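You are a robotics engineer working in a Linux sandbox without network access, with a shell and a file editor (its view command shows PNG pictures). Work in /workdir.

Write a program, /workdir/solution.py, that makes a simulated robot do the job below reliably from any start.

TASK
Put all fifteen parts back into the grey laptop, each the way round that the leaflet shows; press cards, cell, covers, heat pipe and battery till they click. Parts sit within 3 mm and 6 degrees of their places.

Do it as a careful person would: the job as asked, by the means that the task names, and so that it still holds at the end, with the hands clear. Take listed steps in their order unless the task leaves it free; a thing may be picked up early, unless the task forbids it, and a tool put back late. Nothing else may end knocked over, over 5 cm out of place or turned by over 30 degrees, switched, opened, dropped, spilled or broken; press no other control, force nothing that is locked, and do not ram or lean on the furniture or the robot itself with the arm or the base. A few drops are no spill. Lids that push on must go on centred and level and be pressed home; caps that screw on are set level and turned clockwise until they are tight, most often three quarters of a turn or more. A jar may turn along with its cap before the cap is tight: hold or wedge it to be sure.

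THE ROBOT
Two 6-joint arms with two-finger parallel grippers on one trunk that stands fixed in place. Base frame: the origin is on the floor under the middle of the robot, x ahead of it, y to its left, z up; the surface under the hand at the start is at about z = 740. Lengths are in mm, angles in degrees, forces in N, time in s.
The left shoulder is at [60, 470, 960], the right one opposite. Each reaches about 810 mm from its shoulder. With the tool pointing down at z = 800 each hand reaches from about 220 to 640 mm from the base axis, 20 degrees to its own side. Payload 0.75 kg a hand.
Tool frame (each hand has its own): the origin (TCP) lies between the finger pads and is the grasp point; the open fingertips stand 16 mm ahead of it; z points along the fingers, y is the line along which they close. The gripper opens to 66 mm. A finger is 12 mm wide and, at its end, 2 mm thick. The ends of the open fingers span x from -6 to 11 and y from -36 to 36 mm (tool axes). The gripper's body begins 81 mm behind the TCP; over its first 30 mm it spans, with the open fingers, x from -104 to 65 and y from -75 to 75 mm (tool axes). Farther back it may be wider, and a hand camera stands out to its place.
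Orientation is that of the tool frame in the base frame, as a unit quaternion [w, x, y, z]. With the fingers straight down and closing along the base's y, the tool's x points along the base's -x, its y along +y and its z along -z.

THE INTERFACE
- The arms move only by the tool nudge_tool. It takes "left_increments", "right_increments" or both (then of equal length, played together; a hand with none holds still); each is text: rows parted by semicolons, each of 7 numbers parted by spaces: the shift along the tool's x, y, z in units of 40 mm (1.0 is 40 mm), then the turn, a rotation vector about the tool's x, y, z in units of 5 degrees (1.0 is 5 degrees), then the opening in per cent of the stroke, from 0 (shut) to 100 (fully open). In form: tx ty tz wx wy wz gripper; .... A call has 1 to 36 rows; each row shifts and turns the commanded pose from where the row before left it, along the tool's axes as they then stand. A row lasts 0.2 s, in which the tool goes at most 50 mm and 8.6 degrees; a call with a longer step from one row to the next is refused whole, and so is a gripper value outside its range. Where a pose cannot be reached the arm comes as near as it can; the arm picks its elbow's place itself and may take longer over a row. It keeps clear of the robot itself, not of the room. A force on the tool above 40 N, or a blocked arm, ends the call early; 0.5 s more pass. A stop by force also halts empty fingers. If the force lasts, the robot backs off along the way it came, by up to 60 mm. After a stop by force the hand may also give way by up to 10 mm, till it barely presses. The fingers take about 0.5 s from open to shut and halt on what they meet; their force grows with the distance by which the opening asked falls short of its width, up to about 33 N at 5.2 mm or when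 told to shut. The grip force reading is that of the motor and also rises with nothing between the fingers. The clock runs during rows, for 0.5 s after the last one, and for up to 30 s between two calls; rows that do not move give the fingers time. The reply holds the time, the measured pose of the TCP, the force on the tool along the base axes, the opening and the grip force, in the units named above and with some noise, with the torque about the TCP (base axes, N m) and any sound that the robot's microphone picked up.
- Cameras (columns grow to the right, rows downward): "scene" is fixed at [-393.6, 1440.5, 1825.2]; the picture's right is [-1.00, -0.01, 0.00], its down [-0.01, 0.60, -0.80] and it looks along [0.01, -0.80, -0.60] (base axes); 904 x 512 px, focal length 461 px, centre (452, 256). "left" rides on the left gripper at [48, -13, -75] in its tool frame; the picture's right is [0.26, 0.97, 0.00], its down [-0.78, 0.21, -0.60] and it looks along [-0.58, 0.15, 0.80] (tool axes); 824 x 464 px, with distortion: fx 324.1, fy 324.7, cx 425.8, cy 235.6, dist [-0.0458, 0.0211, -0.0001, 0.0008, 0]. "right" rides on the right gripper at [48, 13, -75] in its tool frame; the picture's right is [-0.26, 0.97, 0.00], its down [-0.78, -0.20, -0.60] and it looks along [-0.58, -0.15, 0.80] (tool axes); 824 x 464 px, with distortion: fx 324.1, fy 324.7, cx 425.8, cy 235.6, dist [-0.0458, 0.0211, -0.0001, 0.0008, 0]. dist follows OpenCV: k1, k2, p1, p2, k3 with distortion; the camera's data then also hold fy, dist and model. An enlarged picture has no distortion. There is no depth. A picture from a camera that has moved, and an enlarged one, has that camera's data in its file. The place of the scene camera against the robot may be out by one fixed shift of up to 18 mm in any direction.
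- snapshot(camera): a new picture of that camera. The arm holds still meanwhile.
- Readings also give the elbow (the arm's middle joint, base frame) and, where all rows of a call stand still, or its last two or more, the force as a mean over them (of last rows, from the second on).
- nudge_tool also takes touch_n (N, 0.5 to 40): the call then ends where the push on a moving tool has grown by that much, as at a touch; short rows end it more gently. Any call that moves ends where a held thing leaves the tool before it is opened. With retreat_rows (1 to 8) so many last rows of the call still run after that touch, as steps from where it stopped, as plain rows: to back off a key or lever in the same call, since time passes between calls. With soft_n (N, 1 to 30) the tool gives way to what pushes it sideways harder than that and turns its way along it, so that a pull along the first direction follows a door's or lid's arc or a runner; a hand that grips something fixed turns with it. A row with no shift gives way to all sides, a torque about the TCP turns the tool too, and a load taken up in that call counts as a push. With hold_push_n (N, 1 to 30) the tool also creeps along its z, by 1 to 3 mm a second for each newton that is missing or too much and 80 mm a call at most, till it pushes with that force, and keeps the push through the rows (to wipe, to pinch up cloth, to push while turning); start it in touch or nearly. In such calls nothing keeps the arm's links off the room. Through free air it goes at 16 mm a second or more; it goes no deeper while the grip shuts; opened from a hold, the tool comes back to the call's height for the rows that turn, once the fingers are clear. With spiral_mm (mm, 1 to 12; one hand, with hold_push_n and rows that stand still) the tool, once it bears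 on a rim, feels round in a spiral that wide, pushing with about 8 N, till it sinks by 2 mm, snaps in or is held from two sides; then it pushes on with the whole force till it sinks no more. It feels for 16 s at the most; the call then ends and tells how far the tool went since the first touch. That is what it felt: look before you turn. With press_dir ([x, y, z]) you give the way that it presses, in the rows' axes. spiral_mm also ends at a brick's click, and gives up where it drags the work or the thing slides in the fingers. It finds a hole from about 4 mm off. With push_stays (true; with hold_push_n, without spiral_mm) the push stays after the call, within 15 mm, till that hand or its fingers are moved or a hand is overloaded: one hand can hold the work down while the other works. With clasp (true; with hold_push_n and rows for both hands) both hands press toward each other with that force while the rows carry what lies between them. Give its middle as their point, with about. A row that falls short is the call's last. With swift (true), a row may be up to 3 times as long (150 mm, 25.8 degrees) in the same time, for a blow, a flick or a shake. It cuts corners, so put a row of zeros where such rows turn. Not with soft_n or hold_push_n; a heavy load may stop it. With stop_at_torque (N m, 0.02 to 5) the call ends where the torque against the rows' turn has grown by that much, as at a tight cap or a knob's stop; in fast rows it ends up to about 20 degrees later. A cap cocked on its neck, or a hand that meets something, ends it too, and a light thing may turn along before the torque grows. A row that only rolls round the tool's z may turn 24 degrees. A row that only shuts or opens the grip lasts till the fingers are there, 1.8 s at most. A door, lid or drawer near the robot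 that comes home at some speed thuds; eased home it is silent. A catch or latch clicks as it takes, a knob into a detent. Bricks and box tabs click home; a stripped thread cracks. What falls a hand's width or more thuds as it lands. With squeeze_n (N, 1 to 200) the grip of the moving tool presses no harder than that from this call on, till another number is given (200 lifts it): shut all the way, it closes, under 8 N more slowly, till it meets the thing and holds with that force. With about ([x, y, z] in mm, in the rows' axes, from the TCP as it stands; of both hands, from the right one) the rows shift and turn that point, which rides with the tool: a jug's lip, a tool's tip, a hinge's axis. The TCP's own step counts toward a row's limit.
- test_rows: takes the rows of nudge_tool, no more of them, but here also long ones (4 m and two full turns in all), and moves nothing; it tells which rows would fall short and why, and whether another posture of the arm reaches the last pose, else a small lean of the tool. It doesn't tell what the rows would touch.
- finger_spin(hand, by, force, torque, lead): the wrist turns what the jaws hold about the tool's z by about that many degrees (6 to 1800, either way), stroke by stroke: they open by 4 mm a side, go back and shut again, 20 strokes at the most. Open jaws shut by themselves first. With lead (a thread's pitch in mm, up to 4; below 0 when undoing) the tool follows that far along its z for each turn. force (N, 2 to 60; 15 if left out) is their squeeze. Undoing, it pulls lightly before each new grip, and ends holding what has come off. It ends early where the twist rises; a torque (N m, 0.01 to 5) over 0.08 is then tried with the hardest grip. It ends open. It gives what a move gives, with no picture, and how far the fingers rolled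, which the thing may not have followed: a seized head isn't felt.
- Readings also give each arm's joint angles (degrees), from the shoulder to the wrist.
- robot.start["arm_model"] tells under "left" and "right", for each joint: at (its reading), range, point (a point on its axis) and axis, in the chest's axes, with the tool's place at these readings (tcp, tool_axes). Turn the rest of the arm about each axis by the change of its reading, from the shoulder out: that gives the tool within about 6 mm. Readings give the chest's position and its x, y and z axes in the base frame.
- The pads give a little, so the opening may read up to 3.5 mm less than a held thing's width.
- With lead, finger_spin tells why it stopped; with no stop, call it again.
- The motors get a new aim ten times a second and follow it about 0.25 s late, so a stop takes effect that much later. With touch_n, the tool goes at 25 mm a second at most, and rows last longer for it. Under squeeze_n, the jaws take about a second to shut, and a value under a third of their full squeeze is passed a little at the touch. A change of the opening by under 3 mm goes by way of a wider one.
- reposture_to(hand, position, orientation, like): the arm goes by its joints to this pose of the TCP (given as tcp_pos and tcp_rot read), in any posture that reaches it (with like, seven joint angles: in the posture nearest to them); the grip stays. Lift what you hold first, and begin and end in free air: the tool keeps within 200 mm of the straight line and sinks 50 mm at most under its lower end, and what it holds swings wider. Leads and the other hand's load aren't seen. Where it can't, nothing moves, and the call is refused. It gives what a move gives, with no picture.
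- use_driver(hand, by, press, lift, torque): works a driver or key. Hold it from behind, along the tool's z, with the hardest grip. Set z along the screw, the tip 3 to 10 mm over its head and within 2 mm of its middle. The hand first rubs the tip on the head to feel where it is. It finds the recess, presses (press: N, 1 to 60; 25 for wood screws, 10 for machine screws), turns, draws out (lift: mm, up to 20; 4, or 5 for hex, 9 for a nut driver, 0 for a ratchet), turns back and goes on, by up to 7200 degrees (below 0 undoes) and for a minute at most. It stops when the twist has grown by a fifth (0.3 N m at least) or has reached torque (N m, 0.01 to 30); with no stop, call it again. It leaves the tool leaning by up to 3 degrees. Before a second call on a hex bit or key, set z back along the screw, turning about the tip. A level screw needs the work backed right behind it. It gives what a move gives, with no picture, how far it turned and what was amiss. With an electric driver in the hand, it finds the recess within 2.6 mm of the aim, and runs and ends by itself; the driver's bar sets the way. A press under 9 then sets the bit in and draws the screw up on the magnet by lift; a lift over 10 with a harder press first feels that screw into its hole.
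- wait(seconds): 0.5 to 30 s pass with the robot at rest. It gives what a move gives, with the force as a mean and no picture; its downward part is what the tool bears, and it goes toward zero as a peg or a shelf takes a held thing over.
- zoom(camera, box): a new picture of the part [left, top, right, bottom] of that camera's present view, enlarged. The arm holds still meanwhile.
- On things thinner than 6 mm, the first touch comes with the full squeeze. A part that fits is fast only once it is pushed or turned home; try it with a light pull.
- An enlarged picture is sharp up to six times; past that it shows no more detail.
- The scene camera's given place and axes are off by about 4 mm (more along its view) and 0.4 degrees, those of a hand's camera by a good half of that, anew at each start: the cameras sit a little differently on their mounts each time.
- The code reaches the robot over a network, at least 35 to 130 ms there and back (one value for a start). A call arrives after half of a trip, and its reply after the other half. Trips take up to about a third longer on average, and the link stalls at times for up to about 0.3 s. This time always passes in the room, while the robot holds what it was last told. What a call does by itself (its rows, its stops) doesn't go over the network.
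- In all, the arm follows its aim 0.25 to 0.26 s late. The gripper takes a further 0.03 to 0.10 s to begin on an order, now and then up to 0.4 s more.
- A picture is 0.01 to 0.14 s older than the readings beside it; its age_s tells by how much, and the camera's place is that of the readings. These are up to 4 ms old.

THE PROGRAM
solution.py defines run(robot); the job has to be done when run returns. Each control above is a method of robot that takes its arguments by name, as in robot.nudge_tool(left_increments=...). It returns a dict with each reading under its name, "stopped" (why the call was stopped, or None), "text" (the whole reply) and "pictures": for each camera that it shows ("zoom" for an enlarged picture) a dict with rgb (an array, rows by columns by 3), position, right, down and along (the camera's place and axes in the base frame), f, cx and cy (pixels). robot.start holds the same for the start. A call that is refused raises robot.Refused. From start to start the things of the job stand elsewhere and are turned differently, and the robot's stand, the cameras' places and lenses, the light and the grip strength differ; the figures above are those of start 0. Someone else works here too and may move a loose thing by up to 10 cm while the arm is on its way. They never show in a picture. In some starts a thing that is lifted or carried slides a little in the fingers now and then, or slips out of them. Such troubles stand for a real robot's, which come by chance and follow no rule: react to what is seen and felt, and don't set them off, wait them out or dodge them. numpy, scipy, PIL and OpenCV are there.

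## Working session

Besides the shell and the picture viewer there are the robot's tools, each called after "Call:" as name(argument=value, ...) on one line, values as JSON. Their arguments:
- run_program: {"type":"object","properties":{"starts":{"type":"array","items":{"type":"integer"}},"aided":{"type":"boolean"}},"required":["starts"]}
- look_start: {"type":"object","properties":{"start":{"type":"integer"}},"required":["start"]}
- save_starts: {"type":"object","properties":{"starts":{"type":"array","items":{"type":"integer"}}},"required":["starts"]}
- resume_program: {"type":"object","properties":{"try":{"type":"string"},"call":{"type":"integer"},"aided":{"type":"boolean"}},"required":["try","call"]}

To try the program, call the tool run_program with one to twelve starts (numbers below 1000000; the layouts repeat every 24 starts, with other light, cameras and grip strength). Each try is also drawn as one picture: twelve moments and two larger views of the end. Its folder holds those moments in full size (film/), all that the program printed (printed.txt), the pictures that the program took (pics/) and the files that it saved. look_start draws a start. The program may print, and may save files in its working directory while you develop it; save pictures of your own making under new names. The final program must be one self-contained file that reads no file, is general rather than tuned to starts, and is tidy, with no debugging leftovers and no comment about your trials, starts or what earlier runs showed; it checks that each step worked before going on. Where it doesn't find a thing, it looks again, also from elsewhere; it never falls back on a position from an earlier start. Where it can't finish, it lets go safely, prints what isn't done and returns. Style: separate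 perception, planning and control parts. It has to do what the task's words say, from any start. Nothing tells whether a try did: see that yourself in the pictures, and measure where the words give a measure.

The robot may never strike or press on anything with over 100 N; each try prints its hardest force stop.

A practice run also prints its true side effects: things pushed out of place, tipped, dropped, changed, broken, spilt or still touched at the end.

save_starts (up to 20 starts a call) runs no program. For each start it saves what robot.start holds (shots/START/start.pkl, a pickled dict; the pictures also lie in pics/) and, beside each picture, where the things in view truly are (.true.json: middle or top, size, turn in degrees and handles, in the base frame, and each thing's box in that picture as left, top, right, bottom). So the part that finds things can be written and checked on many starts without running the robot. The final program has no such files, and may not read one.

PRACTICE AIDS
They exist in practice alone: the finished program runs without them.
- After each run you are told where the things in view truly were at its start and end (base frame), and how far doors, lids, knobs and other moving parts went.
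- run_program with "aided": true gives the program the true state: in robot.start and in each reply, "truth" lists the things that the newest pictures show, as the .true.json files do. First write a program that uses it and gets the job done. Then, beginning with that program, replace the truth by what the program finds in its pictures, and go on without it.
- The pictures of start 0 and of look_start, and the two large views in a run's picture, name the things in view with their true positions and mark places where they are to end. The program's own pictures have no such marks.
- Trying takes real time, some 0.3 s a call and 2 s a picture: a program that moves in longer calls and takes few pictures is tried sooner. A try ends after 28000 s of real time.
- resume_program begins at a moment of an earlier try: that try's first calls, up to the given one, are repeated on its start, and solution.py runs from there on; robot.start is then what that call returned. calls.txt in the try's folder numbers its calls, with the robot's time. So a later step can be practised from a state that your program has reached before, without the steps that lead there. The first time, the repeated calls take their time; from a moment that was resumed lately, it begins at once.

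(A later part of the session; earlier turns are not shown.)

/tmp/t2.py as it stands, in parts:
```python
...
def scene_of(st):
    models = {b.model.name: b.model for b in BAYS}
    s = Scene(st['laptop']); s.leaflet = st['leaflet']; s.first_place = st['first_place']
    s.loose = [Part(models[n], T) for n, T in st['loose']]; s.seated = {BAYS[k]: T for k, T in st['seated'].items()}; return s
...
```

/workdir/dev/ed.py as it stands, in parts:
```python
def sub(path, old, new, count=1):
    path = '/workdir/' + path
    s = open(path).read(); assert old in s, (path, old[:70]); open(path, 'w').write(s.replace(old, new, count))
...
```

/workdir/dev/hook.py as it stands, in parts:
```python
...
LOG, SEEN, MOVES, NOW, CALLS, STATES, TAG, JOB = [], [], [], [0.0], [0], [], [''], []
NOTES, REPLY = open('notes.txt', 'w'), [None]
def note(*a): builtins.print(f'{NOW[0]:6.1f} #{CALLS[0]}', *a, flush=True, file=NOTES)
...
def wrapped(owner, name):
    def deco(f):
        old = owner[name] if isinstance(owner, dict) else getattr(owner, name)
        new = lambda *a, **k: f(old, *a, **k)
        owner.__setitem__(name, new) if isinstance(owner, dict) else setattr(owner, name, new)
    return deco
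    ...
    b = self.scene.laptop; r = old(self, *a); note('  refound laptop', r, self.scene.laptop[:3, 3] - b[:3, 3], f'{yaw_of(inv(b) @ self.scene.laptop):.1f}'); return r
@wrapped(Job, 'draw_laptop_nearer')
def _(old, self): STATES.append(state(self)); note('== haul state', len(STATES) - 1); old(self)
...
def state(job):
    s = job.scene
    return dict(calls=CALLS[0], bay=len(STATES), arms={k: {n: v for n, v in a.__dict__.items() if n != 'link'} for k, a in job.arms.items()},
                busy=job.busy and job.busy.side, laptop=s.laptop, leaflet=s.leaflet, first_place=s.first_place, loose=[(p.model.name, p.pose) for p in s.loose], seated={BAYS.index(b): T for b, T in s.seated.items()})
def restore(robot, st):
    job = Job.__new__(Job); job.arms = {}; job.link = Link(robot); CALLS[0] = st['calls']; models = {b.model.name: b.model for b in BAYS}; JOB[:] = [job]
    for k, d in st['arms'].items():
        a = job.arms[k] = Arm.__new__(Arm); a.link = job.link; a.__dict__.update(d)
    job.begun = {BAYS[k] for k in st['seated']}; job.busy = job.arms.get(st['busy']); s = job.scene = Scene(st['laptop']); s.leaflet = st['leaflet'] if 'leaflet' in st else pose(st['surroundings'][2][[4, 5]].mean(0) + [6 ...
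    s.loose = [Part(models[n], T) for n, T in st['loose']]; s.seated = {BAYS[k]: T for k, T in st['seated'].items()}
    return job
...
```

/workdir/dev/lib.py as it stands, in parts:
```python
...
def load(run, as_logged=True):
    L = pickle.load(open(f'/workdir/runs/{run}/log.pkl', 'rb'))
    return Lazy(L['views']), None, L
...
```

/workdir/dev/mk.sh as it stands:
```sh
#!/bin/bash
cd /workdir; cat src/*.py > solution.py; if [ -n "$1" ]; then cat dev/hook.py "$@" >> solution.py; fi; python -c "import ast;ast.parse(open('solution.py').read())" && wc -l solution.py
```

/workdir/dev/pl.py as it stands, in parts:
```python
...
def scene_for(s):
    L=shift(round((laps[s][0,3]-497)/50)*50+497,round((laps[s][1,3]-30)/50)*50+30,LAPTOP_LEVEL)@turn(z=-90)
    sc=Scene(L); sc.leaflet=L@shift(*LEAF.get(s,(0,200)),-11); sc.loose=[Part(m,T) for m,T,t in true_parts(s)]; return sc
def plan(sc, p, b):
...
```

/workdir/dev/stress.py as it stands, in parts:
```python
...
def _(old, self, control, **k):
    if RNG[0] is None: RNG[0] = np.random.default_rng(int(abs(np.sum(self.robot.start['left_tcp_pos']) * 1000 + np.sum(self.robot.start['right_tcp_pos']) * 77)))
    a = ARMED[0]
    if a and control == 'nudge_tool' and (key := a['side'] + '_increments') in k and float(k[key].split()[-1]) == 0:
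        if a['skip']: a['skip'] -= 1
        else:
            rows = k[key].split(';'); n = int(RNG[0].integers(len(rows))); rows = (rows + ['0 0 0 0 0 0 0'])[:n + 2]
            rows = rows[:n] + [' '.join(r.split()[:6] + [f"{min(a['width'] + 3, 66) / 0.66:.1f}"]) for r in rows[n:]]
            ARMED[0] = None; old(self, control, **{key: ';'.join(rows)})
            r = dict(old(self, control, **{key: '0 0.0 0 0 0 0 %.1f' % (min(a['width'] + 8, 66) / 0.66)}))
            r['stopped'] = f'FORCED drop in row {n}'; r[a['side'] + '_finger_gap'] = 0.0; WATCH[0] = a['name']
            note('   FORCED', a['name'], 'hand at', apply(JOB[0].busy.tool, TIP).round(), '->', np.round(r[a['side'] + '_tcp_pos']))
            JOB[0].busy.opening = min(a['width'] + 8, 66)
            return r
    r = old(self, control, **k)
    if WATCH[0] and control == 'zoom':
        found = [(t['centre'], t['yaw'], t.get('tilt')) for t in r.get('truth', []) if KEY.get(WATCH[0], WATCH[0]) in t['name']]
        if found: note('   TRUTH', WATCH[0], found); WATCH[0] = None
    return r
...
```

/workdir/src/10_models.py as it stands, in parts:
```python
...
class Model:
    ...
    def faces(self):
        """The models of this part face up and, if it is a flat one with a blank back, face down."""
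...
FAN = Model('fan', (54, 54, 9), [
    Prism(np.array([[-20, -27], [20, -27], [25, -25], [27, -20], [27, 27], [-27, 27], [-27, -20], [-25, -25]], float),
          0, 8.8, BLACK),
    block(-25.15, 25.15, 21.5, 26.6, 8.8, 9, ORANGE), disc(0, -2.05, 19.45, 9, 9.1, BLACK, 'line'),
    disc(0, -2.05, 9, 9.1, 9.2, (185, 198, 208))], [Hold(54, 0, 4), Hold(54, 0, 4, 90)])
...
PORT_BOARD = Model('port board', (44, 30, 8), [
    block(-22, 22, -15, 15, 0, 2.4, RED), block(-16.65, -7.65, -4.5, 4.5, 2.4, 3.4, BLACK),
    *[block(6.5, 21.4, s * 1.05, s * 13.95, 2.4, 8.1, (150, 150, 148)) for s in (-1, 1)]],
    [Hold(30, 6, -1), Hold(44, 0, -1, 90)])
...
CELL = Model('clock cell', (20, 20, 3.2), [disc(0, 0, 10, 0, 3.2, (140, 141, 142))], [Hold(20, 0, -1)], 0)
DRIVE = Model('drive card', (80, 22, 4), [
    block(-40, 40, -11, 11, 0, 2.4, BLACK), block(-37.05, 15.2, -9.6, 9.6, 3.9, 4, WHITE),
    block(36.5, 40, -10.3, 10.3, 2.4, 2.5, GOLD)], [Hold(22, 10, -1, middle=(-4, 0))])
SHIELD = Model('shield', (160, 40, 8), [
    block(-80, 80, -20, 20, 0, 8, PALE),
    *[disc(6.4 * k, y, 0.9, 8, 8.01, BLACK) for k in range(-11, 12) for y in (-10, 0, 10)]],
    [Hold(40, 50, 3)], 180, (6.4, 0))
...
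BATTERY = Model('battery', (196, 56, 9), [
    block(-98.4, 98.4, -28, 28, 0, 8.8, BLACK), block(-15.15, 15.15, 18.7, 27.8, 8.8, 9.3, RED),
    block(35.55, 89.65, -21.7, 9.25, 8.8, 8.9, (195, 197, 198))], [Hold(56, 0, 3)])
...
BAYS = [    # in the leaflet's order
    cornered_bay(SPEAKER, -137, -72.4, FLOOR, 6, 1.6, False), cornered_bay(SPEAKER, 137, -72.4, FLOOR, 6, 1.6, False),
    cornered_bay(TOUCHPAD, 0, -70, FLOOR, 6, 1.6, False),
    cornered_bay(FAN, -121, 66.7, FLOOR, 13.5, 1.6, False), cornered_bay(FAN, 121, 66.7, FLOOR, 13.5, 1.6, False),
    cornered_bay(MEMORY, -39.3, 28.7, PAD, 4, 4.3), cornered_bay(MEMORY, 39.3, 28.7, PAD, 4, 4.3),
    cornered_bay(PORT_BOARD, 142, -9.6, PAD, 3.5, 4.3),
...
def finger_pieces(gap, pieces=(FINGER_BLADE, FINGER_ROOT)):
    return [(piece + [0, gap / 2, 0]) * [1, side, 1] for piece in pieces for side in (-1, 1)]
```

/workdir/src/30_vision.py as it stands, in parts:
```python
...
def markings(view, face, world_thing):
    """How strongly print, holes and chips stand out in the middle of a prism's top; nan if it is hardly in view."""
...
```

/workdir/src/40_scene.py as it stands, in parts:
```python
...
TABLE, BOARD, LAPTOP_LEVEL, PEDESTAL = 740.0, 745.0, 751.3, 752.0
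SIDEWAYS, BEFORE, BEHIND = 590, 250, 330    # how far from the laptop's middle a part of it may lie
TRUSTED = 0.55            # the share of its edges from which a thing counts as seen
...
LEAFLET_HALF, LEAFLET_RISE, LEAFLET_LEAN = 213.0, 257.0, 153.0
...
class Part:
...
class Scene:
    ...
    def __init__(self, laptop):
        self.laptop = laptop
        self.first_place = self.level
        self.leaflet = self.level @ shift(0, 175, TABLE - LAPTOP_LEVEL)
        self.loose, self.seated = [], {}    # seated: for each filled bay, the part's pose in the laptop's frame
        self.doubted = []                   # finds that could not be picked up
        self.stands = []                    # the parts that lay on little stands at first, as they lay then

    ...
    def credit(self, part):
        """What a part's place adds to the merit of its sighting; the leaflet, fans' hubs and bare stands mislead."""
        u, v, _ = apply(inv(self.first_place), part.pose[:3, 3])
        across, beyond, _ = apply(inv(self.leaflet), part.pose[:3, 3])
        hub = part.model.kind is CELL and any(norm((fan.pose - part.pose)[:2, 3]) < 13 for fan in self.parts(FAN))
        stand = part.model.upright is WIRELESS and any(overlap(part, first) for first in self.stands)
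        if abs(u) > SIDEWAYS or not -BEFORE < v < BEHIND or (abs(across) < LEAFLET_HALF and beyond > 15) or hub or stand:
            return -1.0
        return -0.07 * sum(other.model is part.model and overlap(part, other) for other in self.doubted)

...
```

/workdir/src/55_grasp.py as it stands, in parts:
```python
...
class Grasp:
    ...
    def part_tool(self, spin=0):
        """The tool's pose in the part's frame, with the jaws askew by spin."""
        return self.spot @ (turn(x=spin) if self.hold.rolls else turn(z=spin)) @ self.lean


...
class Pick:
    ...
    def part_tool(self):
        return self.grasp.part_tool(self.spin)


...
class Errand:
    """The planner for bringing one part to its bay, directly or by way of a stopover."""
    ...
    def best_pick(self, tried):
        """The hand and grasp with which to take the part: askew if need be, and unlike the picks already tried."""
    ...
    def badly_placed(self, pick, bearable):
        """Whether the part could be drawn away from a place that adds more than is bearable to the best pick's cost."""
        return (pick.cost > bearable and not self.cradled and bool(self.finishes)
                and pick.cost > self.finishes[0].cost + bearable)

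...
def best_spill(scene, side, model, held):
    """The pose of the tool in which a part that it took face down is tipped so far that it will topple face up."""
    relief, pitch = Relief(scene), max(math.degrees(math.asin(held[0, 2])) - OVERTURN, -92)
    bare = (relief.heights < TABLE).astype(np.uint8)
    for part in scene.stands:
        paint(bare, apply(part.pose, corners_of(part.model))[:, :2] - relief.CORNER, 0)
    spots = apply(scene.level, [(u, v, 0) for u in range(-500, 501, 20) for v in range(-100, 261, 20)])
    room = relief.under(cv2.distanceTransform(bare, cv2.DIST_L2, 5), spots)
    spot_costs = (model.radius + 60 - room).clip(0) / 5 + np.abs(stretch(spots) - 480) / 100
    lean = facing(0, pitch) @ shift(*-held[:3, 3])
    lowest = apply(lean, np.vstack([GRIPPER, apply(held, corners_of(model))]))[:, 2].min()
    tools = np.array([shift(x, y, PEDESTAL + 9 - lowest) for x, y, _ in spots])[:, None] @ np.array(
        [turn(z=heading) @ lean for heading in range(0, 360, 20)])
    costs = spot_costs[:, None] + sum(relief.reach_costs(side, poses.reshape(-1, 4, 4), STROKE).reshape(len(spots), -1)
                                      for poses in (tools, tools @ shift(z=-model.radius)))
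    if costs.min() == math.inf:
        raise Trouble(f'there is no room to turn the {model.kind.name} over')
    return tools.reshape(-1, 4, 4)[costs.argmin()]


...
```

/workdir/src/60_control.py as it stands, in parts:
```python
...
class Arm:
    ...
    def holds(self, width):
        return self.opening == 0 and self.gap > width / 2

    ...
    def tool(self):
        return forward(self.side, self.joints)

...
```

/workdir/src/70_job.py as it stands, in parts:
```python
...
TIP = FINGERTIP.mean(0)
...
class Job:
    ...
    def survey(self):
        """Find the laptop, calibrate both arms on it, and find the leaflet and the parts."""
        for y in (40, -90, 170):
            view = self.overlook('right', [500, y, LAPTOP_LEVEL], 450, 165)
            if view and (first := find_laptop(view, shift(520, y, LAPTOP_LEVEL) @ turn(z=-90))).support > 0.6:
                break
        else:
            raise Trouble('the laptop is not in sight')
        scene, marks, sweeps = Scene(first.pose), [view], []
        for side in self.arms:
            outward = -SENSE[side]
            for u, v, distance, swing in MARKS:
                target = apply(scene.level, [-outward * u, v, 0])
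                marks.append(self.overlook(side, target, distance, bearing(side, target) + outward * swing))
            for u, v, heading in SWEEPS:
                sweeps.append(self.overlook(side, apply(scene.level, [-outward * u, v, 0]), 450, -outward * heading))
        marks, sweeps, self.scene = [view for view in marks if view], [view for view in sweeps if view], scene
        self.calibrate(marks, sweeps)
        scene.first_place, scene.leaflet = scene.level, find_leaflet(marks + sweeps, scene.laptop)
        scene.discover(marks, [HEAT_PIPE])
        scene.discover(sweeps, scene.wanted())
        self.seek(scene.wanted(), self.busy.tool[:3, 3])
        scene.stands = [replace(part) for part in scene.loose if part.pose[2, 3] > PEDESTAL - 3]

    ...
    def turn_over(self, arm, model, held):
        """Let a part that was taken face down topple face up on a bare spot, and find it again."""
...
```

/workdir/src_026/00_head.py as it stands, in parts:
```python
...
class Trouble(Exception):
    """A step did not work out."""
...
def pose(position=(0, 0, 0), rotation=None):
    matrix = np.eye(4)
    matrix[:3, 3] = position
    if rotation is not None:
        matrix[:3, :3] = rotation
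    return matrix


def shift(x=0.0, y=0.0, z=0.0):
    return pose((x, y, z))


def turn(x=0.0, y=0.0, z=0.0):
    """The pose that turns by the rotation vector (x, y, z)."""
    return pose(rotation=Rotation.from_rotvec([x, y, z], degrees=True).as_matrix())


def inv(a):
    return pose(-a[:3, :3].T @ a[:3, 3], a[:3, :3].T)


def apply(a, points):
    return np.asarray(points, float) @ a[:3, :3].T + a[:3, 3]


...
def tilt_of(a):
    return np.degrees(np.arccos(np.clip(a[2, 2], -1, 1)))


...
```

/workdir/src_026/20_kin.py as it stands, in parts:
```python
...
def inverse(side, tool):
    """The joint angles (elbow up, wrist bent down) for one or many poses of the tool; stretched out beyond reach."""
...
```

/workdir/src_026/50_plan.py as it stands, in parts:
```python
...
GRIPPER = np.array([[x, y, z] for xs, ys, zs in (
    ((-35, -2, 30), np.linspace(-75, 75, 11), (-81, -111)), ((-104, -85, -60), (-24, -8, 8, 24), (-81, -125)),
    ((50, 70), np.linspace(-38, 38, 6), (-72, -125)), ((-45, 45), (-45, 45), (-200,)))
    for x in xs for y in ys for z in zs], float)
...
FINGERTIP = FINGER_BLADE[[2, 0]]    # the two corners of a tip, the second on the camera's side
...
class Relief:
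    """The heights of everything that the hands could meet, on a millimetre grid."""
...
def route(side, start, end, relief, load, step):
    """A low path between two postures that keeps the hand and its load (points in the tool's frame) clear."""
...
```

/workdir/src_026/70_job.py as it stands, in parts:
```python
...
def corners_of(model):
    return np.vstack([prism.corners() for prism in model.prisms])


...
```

```bash
cd /workdir && export OMP_NUM_THREADS=1 && cat > /tmp/e5.py <<'E'
exec(open('/workdir/dev/ed.py').read())
S='src/40_scene.py'; J='src/70_job.py'; H='dev/hook.py'
sub(S,'590, 250, 330','590, 255, 330')
sub(S,'''        if abs(u) > SIDEWAYS or not -BEFORE < v < BEHIND or (abs(across) < LEAFLET_HALF and beyond > 15) or hub or stand:
''','''        remote = abs(u) > SIDEWAYS or not -BEFORE < v < BEHIND
        if remote or hub or stand or (abs(across) < LEAFLET_HALF and beyond > 15):
''')
sub(S,'# the parts that lay on little stands at first, as they lay then','# the thin parts as they lay at first, each on a little stand')
sub(J,'if part.pose[2, 3] > PEDESTAL - 3]','if part.model.holds[0].height <= 0]')
sub(H,"first_place=s.first_place, loose=","first_place=s.first_place, stands=[(p.model.name, p.pose) for p in s.stands], loose=")
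sub(H,"models = {b.model.name: b.model for b in BAYS}; JOB","models = {m.name: m for b in BAYS for m in b.model.faces}; JOB")
sub(H,"    s.loose = [Part(models[n], T) for n, T in st['loose']];","    s.stands = [Part(models[n], T) for n, T in st.get('stands', [])]; s.loose = [Part(models[n], T) for n, T in st['loose']];")
sub(H,"@wrapped(Job, 'draw_laptop_nearer')","""@wrapped(G, 'best_spill')
def _(old, scene, side, model, held):
    r = old(scene, side, model, held); note('  SPILL', model.name, side, 'at', apply(r @ held, np.zeros(3)).round(), f'tilt {tilt_of(r @ held):.0f} pitch {np.degrees(np.arcsin(r[2, 0])):.0f}', inverse(side, r).round()); return r
@wrapped(G, 'right_face')
def _(old, view, model, lying):
    r = old(view, model, lying)
    if sys._getframe(2).f_code.co_name == 'identify' and (not r or model.upright): note('    face', view.number, model.name, r, f'{markings(view, model.prisms[0], lying):.3f}')
    return r
@wrapped(Job, 'draw_laptop_nearer')""")
sub('dev/stress.py','n = int(RNG[0].integers(len(rows)))','n = min(int(RNG[0].integers(len(rows))), 34)')
E
python /tmp/e5.py; sed -i 's/models = {b.model.name: b.model for b in BAYS}/models = {m.name: m for b in BAYS for m in b.model.faces}/' /tmp/t2.py
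cat > dev/flip.py <<'E'

# ---- practice only: parts are turned face down on purpose
RNG, FLIPPED, WATCH, LOOKS = [None], set(), [None], [None]
KEY = {'wireless card': 'wireless', 'clock cell': 'cell', 'drive card': 'drive', 'port board': 'port', 'memory module': 'memory', 'heat spreader': 'spreader', 'heat pipe': 'pipe'}
RATE = 0.4
@wrapped(Job, 'deliver')
def _(old, self, errand, arm, held, width, taken):
    k = BAYS.index(errand.bay)
    if k not in FLIPPED and k != 13 and held[0, 2] > 0.2 and RNG[0].random() < RATE:
        FLIPPED.add(k); note('   FORCED flip', errand.model.name); self.turn_over(arm, errand.model, held); raise Trouble('FORCED flip')
    FLIPPED.add(k)
    return old(self, errand, arm, held, width, taken)
@wrapped(Job, 'turn_over')
def _(old, self, arm, model, held):
    WATCH[0] = model.kind.name; old(self, arm, model, held)
@wrapped(Arm, 'set_opening')
def _(old, self, opening, *a):
    if WATCH[0] and self.opening == 0: note('   release at', apply(self.tool, TIP).round(), f'pitch {np.degrees(np.arcsin(self.tool[2, 0])):.0f} lowest {apply(self.tool, GRIPPER)[:, 2].min():.0f}', REPLY[0][self.side + '_ft_force'])
    old(self, opening, *a)
@wrapped(Job, 'seek')
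def _(old, self, models, near):
    LOOKS[0] = 4 if self.begun else None
    try: old(self, models, near)
    finally: LOOKS[0] = None
@wrapped(Job, 'look_at')
def _(old, self, spot, distance):
    if LOOKS[0] is not None:
        LOOKS[0] -= 1
        if LOOKS[0] < 0: return None
    return old(self, spot, distance)
@wrapped(Link, 'call')
def _(old, self, control, **k):
    if RNG[0] is None: RNG[0] = np.random.default_rng(int(abs(np.sum(self.robot.start['left_tcp_pos']) * 1000 + np.sum(self.robot.start['right_tcp_pos']) * 77)))
    r = old(self, control, **k)
    if WATCH[0] and control == 'zoom':
        found = [(t['centre'], t['yaw'], t.get('tilt')) for t in r.get('truth', []) if KEY.get(WATCH[0], WATCH[0]) in t['name']]
        if found: note('   TRUTH', WATCH[0], found); WATCH[0] = None
    return r
def print(*a):
    note('!!', *a)
    if 'FORCED' not in str(a[0]): builtins.print(f'{NOW[0]:.0f}', str(a[0])[:70])
E
cat > /tmp/t40.py <<'E'
__name__='x'; exec(open('/tmp/t2.py').read())
for run,k,kind,p,yaw in [('026_start49',3,FAN,(657,170,742),20),('026_start50',8,PORT_BOARD,(576,-276,742),50),('026_start61',11,DRIVE,(563,465,747),10),('026_start63',12,SHIELD,(610,-118,745),10),('026_start52',10,CELL,(557,74,753),0),('026_start48',15,BATTERY,(400,330,745),30)]:
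    L=pickle.load(open(f'/workdir/runs/{run}/log.pkl','rb')); sc=scene_of(L['states'][0]); stands=[q for q in sc.loose if q.model.holds[0].height<=0]
    sc=scene_of(L['states'][k]); sc.stands=stands; sc.loose=[q for q in sc.loose if q.model is not kind]; part=Part(kind.faces[1],shift(*p)@turn(z=yaw)); sc.loose.append(part)
    bay=[b for b in BAYS if b.model is kind][-1]; t=time.time(); E=Errand(sc,part,bay); pick=E.best_pick([]); bad=E.badly_placed(pick,14); t1=time.time(); sc.loose.remove(part)
    if not pick.side: print(run,'no pick',bad); continue
    held=inv(pick.grasp.part_tool()); T=best_spill(sc,pick.side,part.model,held); q=inverse(pick.side,T)
    q0=inverse(pick.side,shift(z=22)@E.start@pick.part_tool); load_=np.vstack([*finger_pieces(0,[FINGERTIP]),apply(held,corners_of(part.model))])
    path=route(pick.side,q0,inverse(pick.side,shift(z=20)@T),Relief(sc),load_,30.)
    print(run,kind.name,pick.side,f'cost {pick.cost:.1f} bad {bad} pitch {np.degrees(np.arcsin(held[0,2])):.0f} | spill',(T@held)[:3,3].round(),f'tilt {tilt_of(T@held):.0f}',q.round(),'from',q0.round(),len(path),f'{t1-t:.1f}s {time.time()-t1:.1f}s', 'min j5',np.array(path)[:,4].min().round())
E
python /tmp/t40.py; python dev/pl.py 0 2 4 13 > /tmp/pl5.txt; cat /tmp/pl5.txt | cut -c1-250; grep -A1 -E '^(0|2|4|13) ' /tmp/pl_new4.txt | cut -c1-250
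```

```text
026_start49 fan left cost 3.1 bad False pitch 35 | spill [582. 480. 814.] tilt 113 [ -25.   53.   89.   86.   78. -141.] from [ 20.  60.  52.  31.  43. 124.] 45 0.2s 1.1s min j5 43.0
026_start50 port board right cost 0.4 bad False pitch 35 | spill [ 540. -568.  812.] tilt 113 [ 14.  53.  90. -80.  83. 142.] from [13. 40. 96. 54. 25. 97.] 29 0.1s 0.9s min j5 25.0
026_start61 drive card left cost 3.3 bad False pitch 35 | spill [503. 656. 808.] tilt 113 [ -49.   49.   98.   84.   79. -147.] from [  8.  32. 111. -71.  17. -84.] 39 0.1s 0.7s min j5 17.0
026_start63 shield right cost 0.1 bad False pitch 38 | spill [ 608. -413.  838.] tilt 113 [ 28.  54.  77. -80.  79. 130.] from [  38.   53.   67.  -35.   30. -126.] 49 0.1s 0.8s min j5 30.0
026_start52 clock cell left cost 5.4 bad False pitch 32 | spill [534. 561. 817.] tilt 113 [ -37.   54.   89.   79.   87. -143.] from [ 30.  60.  50.  33.  58. 105.] 44 0.1s 0.5s min j5 58.0
026_start48 battery left cost 0.0 bad False pitch 38 | spill [600. 533. 855.] tilt 113 [ -30.   51.   79.   79.   80. -129.] from [ 42.  24. 130. -73.  37. -43.] 41 0.0s 1.0s min j5 37.0
0 [447  30]
   spea r32w62 | fan l21w54/T10 | fan r14w54 24s
2 [547 -70] haul r [-25.   0.] at [  77. -116.    1.] pitch 14 cost 3.1
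   fan l38w54 | fan r27w54 | wire l21w30(11)>-80,-70,-15>r21 | cloc l35/T10 | pipe r35w10/T5 52s
4 [597  30] haul l [-25.  28.] at [-113. -116.    1.] pitch 14 cost 0.6
   spea l35s-24 | fan l27w54 | fan r27/T25(15) | memo r27(16)>80,-70,0>l32/T5 | memo r27/T30(19) | port r38w44(12)>80,-70,0>r27 | wire l32s12/T10(10) | shie r27(14)>0,-70,180>l32/T5 | pipe l27w10/T25(15) 29s
0 [447  30]
   spea r32w62 | fan l21w54/T10 | fan r14w54 24s
--
2 [547 -70] haul r [-25.   0.] at [  77. -116.    1.] pitch 14 cost 3.1
   fan l38w54 | fan r27w54 | wire l21w30(11)>-80,-70,-15>r21 | cloc l35/T10 | pipe r35w10/T5 38s
--
4 [597  30] haul l [-25.  28.] at [-113. -116.    1.] pitch 14 cost 0.6
   spea l35s-24 | fan l27w54 | fan r27/T25(15) | memo r27(16)>80,-70,0>l32/T5 | memo r27/T30(19) | port r38w44(12)>80,-70,0>r27 | wire l32s12/T10(10) | shie r27(14)>0,-70,180>l32/T5 | pipe l27w10/T25(15) 30s
--
13 [547 130] haul l [-25.  28.] at [-113. -116.    1.] pitch 14 cost 0.6
   spea l21s12 | fan DRAGr[ 662 -313]r38/T30(21) | memo r35(12)>80,-70,0>l14 | memo r35(12)>80,-70,0>l14 | port r38s-24 24smultiprocessing.pool.RemoteTraceback: 
"""
Traceback (most recent call last):
  File "/workdir/dev/pl.py", line 35, in work
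    line.append(plan(sc,p,b)); sc.loose.remove(p); sc.seated[b]=b.seat
                ~~~~^^^^^^^^
  File "/workdir/dev/pl.py", line 16, in plan
    t=best_drag(E,A) if E.badly_placed(k,14+3*leg) else None
      ~~~~~~~~~^^^^^
TypeError: best_drag() missing 1 required positional argument: 'need'
"""

The above exception was the direct cause of the following exception:

Traceback (most recent call last):
  File "/workdir/dev/pl.py", line 39, in <module>
    for r in pool.imap(work,map(int,sys.argv[1:])): print(r,flush=True)
             ~~~~~~~~~^^^^^^^^^^^^^^^^^^^^^^^^^^^^
TypeError: best_drag() missing 1 required positional argument: 'need'
```

```bash
cd /workdir && export OMP_NUM_THREADS=1 && sed -i 's/for u in range(-500, 501, 20)/for u in range(-440, 441, 20)/' src/55_grasp.py && sed -i 's/best_drag(E,A)/best_drag(E,A,k.cost)/; s/sc.loose=\[Part(m,T) for m,T,t in true_parts(s)\]; return sc/sc.loose=[Part(m,T) for m,T,t in true_parts(s)]; sc.stands=[replace(p) for p in sc.loose if p.model.holds[0].height<=0]; return sc/' dev/pl.py && python /tmp/t40.py | cut -c1-130; python dev/pl.py $(grep -B1 DRAG /tmp/pl_new4.txt | grep -E '^[0-9]' | cut -d' ' -f1) > /tmp/pl5.txt; grep -o "^[0-9]* \|[a-z]* DRAG[^|]*\|[A-Z]* XX[^|]*" /tmp/pl5.txt | tr '\n' ' '; echo; grep -B1 DRAG /tmp/pl_new4.txt | grep -o "^[0-9]* \|[a-z]* DRAG[^|]*" | tr '\n' ' '; dev/mk.sh dev/flip.py
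```

```text
026_start49 fan left cost 3.1 bad False pitch 35 | spill [602. 420. 814.] tilt 113 [ -17.   52.   90.   93.   73. -142.] from [ 20
026_start50 port board right cost 0.4 bad False pitch 35 | spill [ 580. -508.  812.] tilt 113 [ 19.  51.  95. -92.  74. 145.] from
026_start61 drive card left cost 3.3 bad False pitch 35 | spill [643. 577. 808.] tilt 113 [ -25.   49.   99.  125.   57. -154.] fr
026_start63 shield right cost 0.1 bad False pitch 38 | spill [ 667. -352.  838.] tilt 113 [  25.   47.   94. -118.   51.  145.] fr
026_start52 clock cell left cost 5.4 bad False pitch 32 | spill [654. 500. 817.] tilt 113 [ -21.   54.   88.  108.   65. -144.] fr
026_start48 battery left cost 0.0 bad False pitch 38 | spill [600. 473. 855.] tilt 113 [ -23.   47.   88.   84.   75. -133.] from 
13    fan DRAGr[ 662 -313]r38/T30(21)  18    fan DRAGr[ 713 -190]DRAGr[ 675 -203]r14w54/T25(15)  19    spea DRAGl[675 168]l27w62  21    fan DRAGr[ 691 -272]DRAGr[ 653 -285]r7s12/T20(15)  22    batt DRAGl[230 296]l27 24s 23    fan DRAGr[ 753 -311]r35w54s-12  
13    fan DRAGr[ 662 -313]r38/T30(21)  18    fan DRAGr[ 713 -190]DRAGr[ 675 -203]r14w54/T25(15)  19    spea DRAGl[675 168]l27w62  21    fan DRAGr[ 691 -272]DRAGr[ 653 -285]r7s12/T20(15)  22    batt DRAGl[230 296]l27 16s 23    fan DRAGr[ 753 -311]r35w54s-12  2225 solution.py
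```

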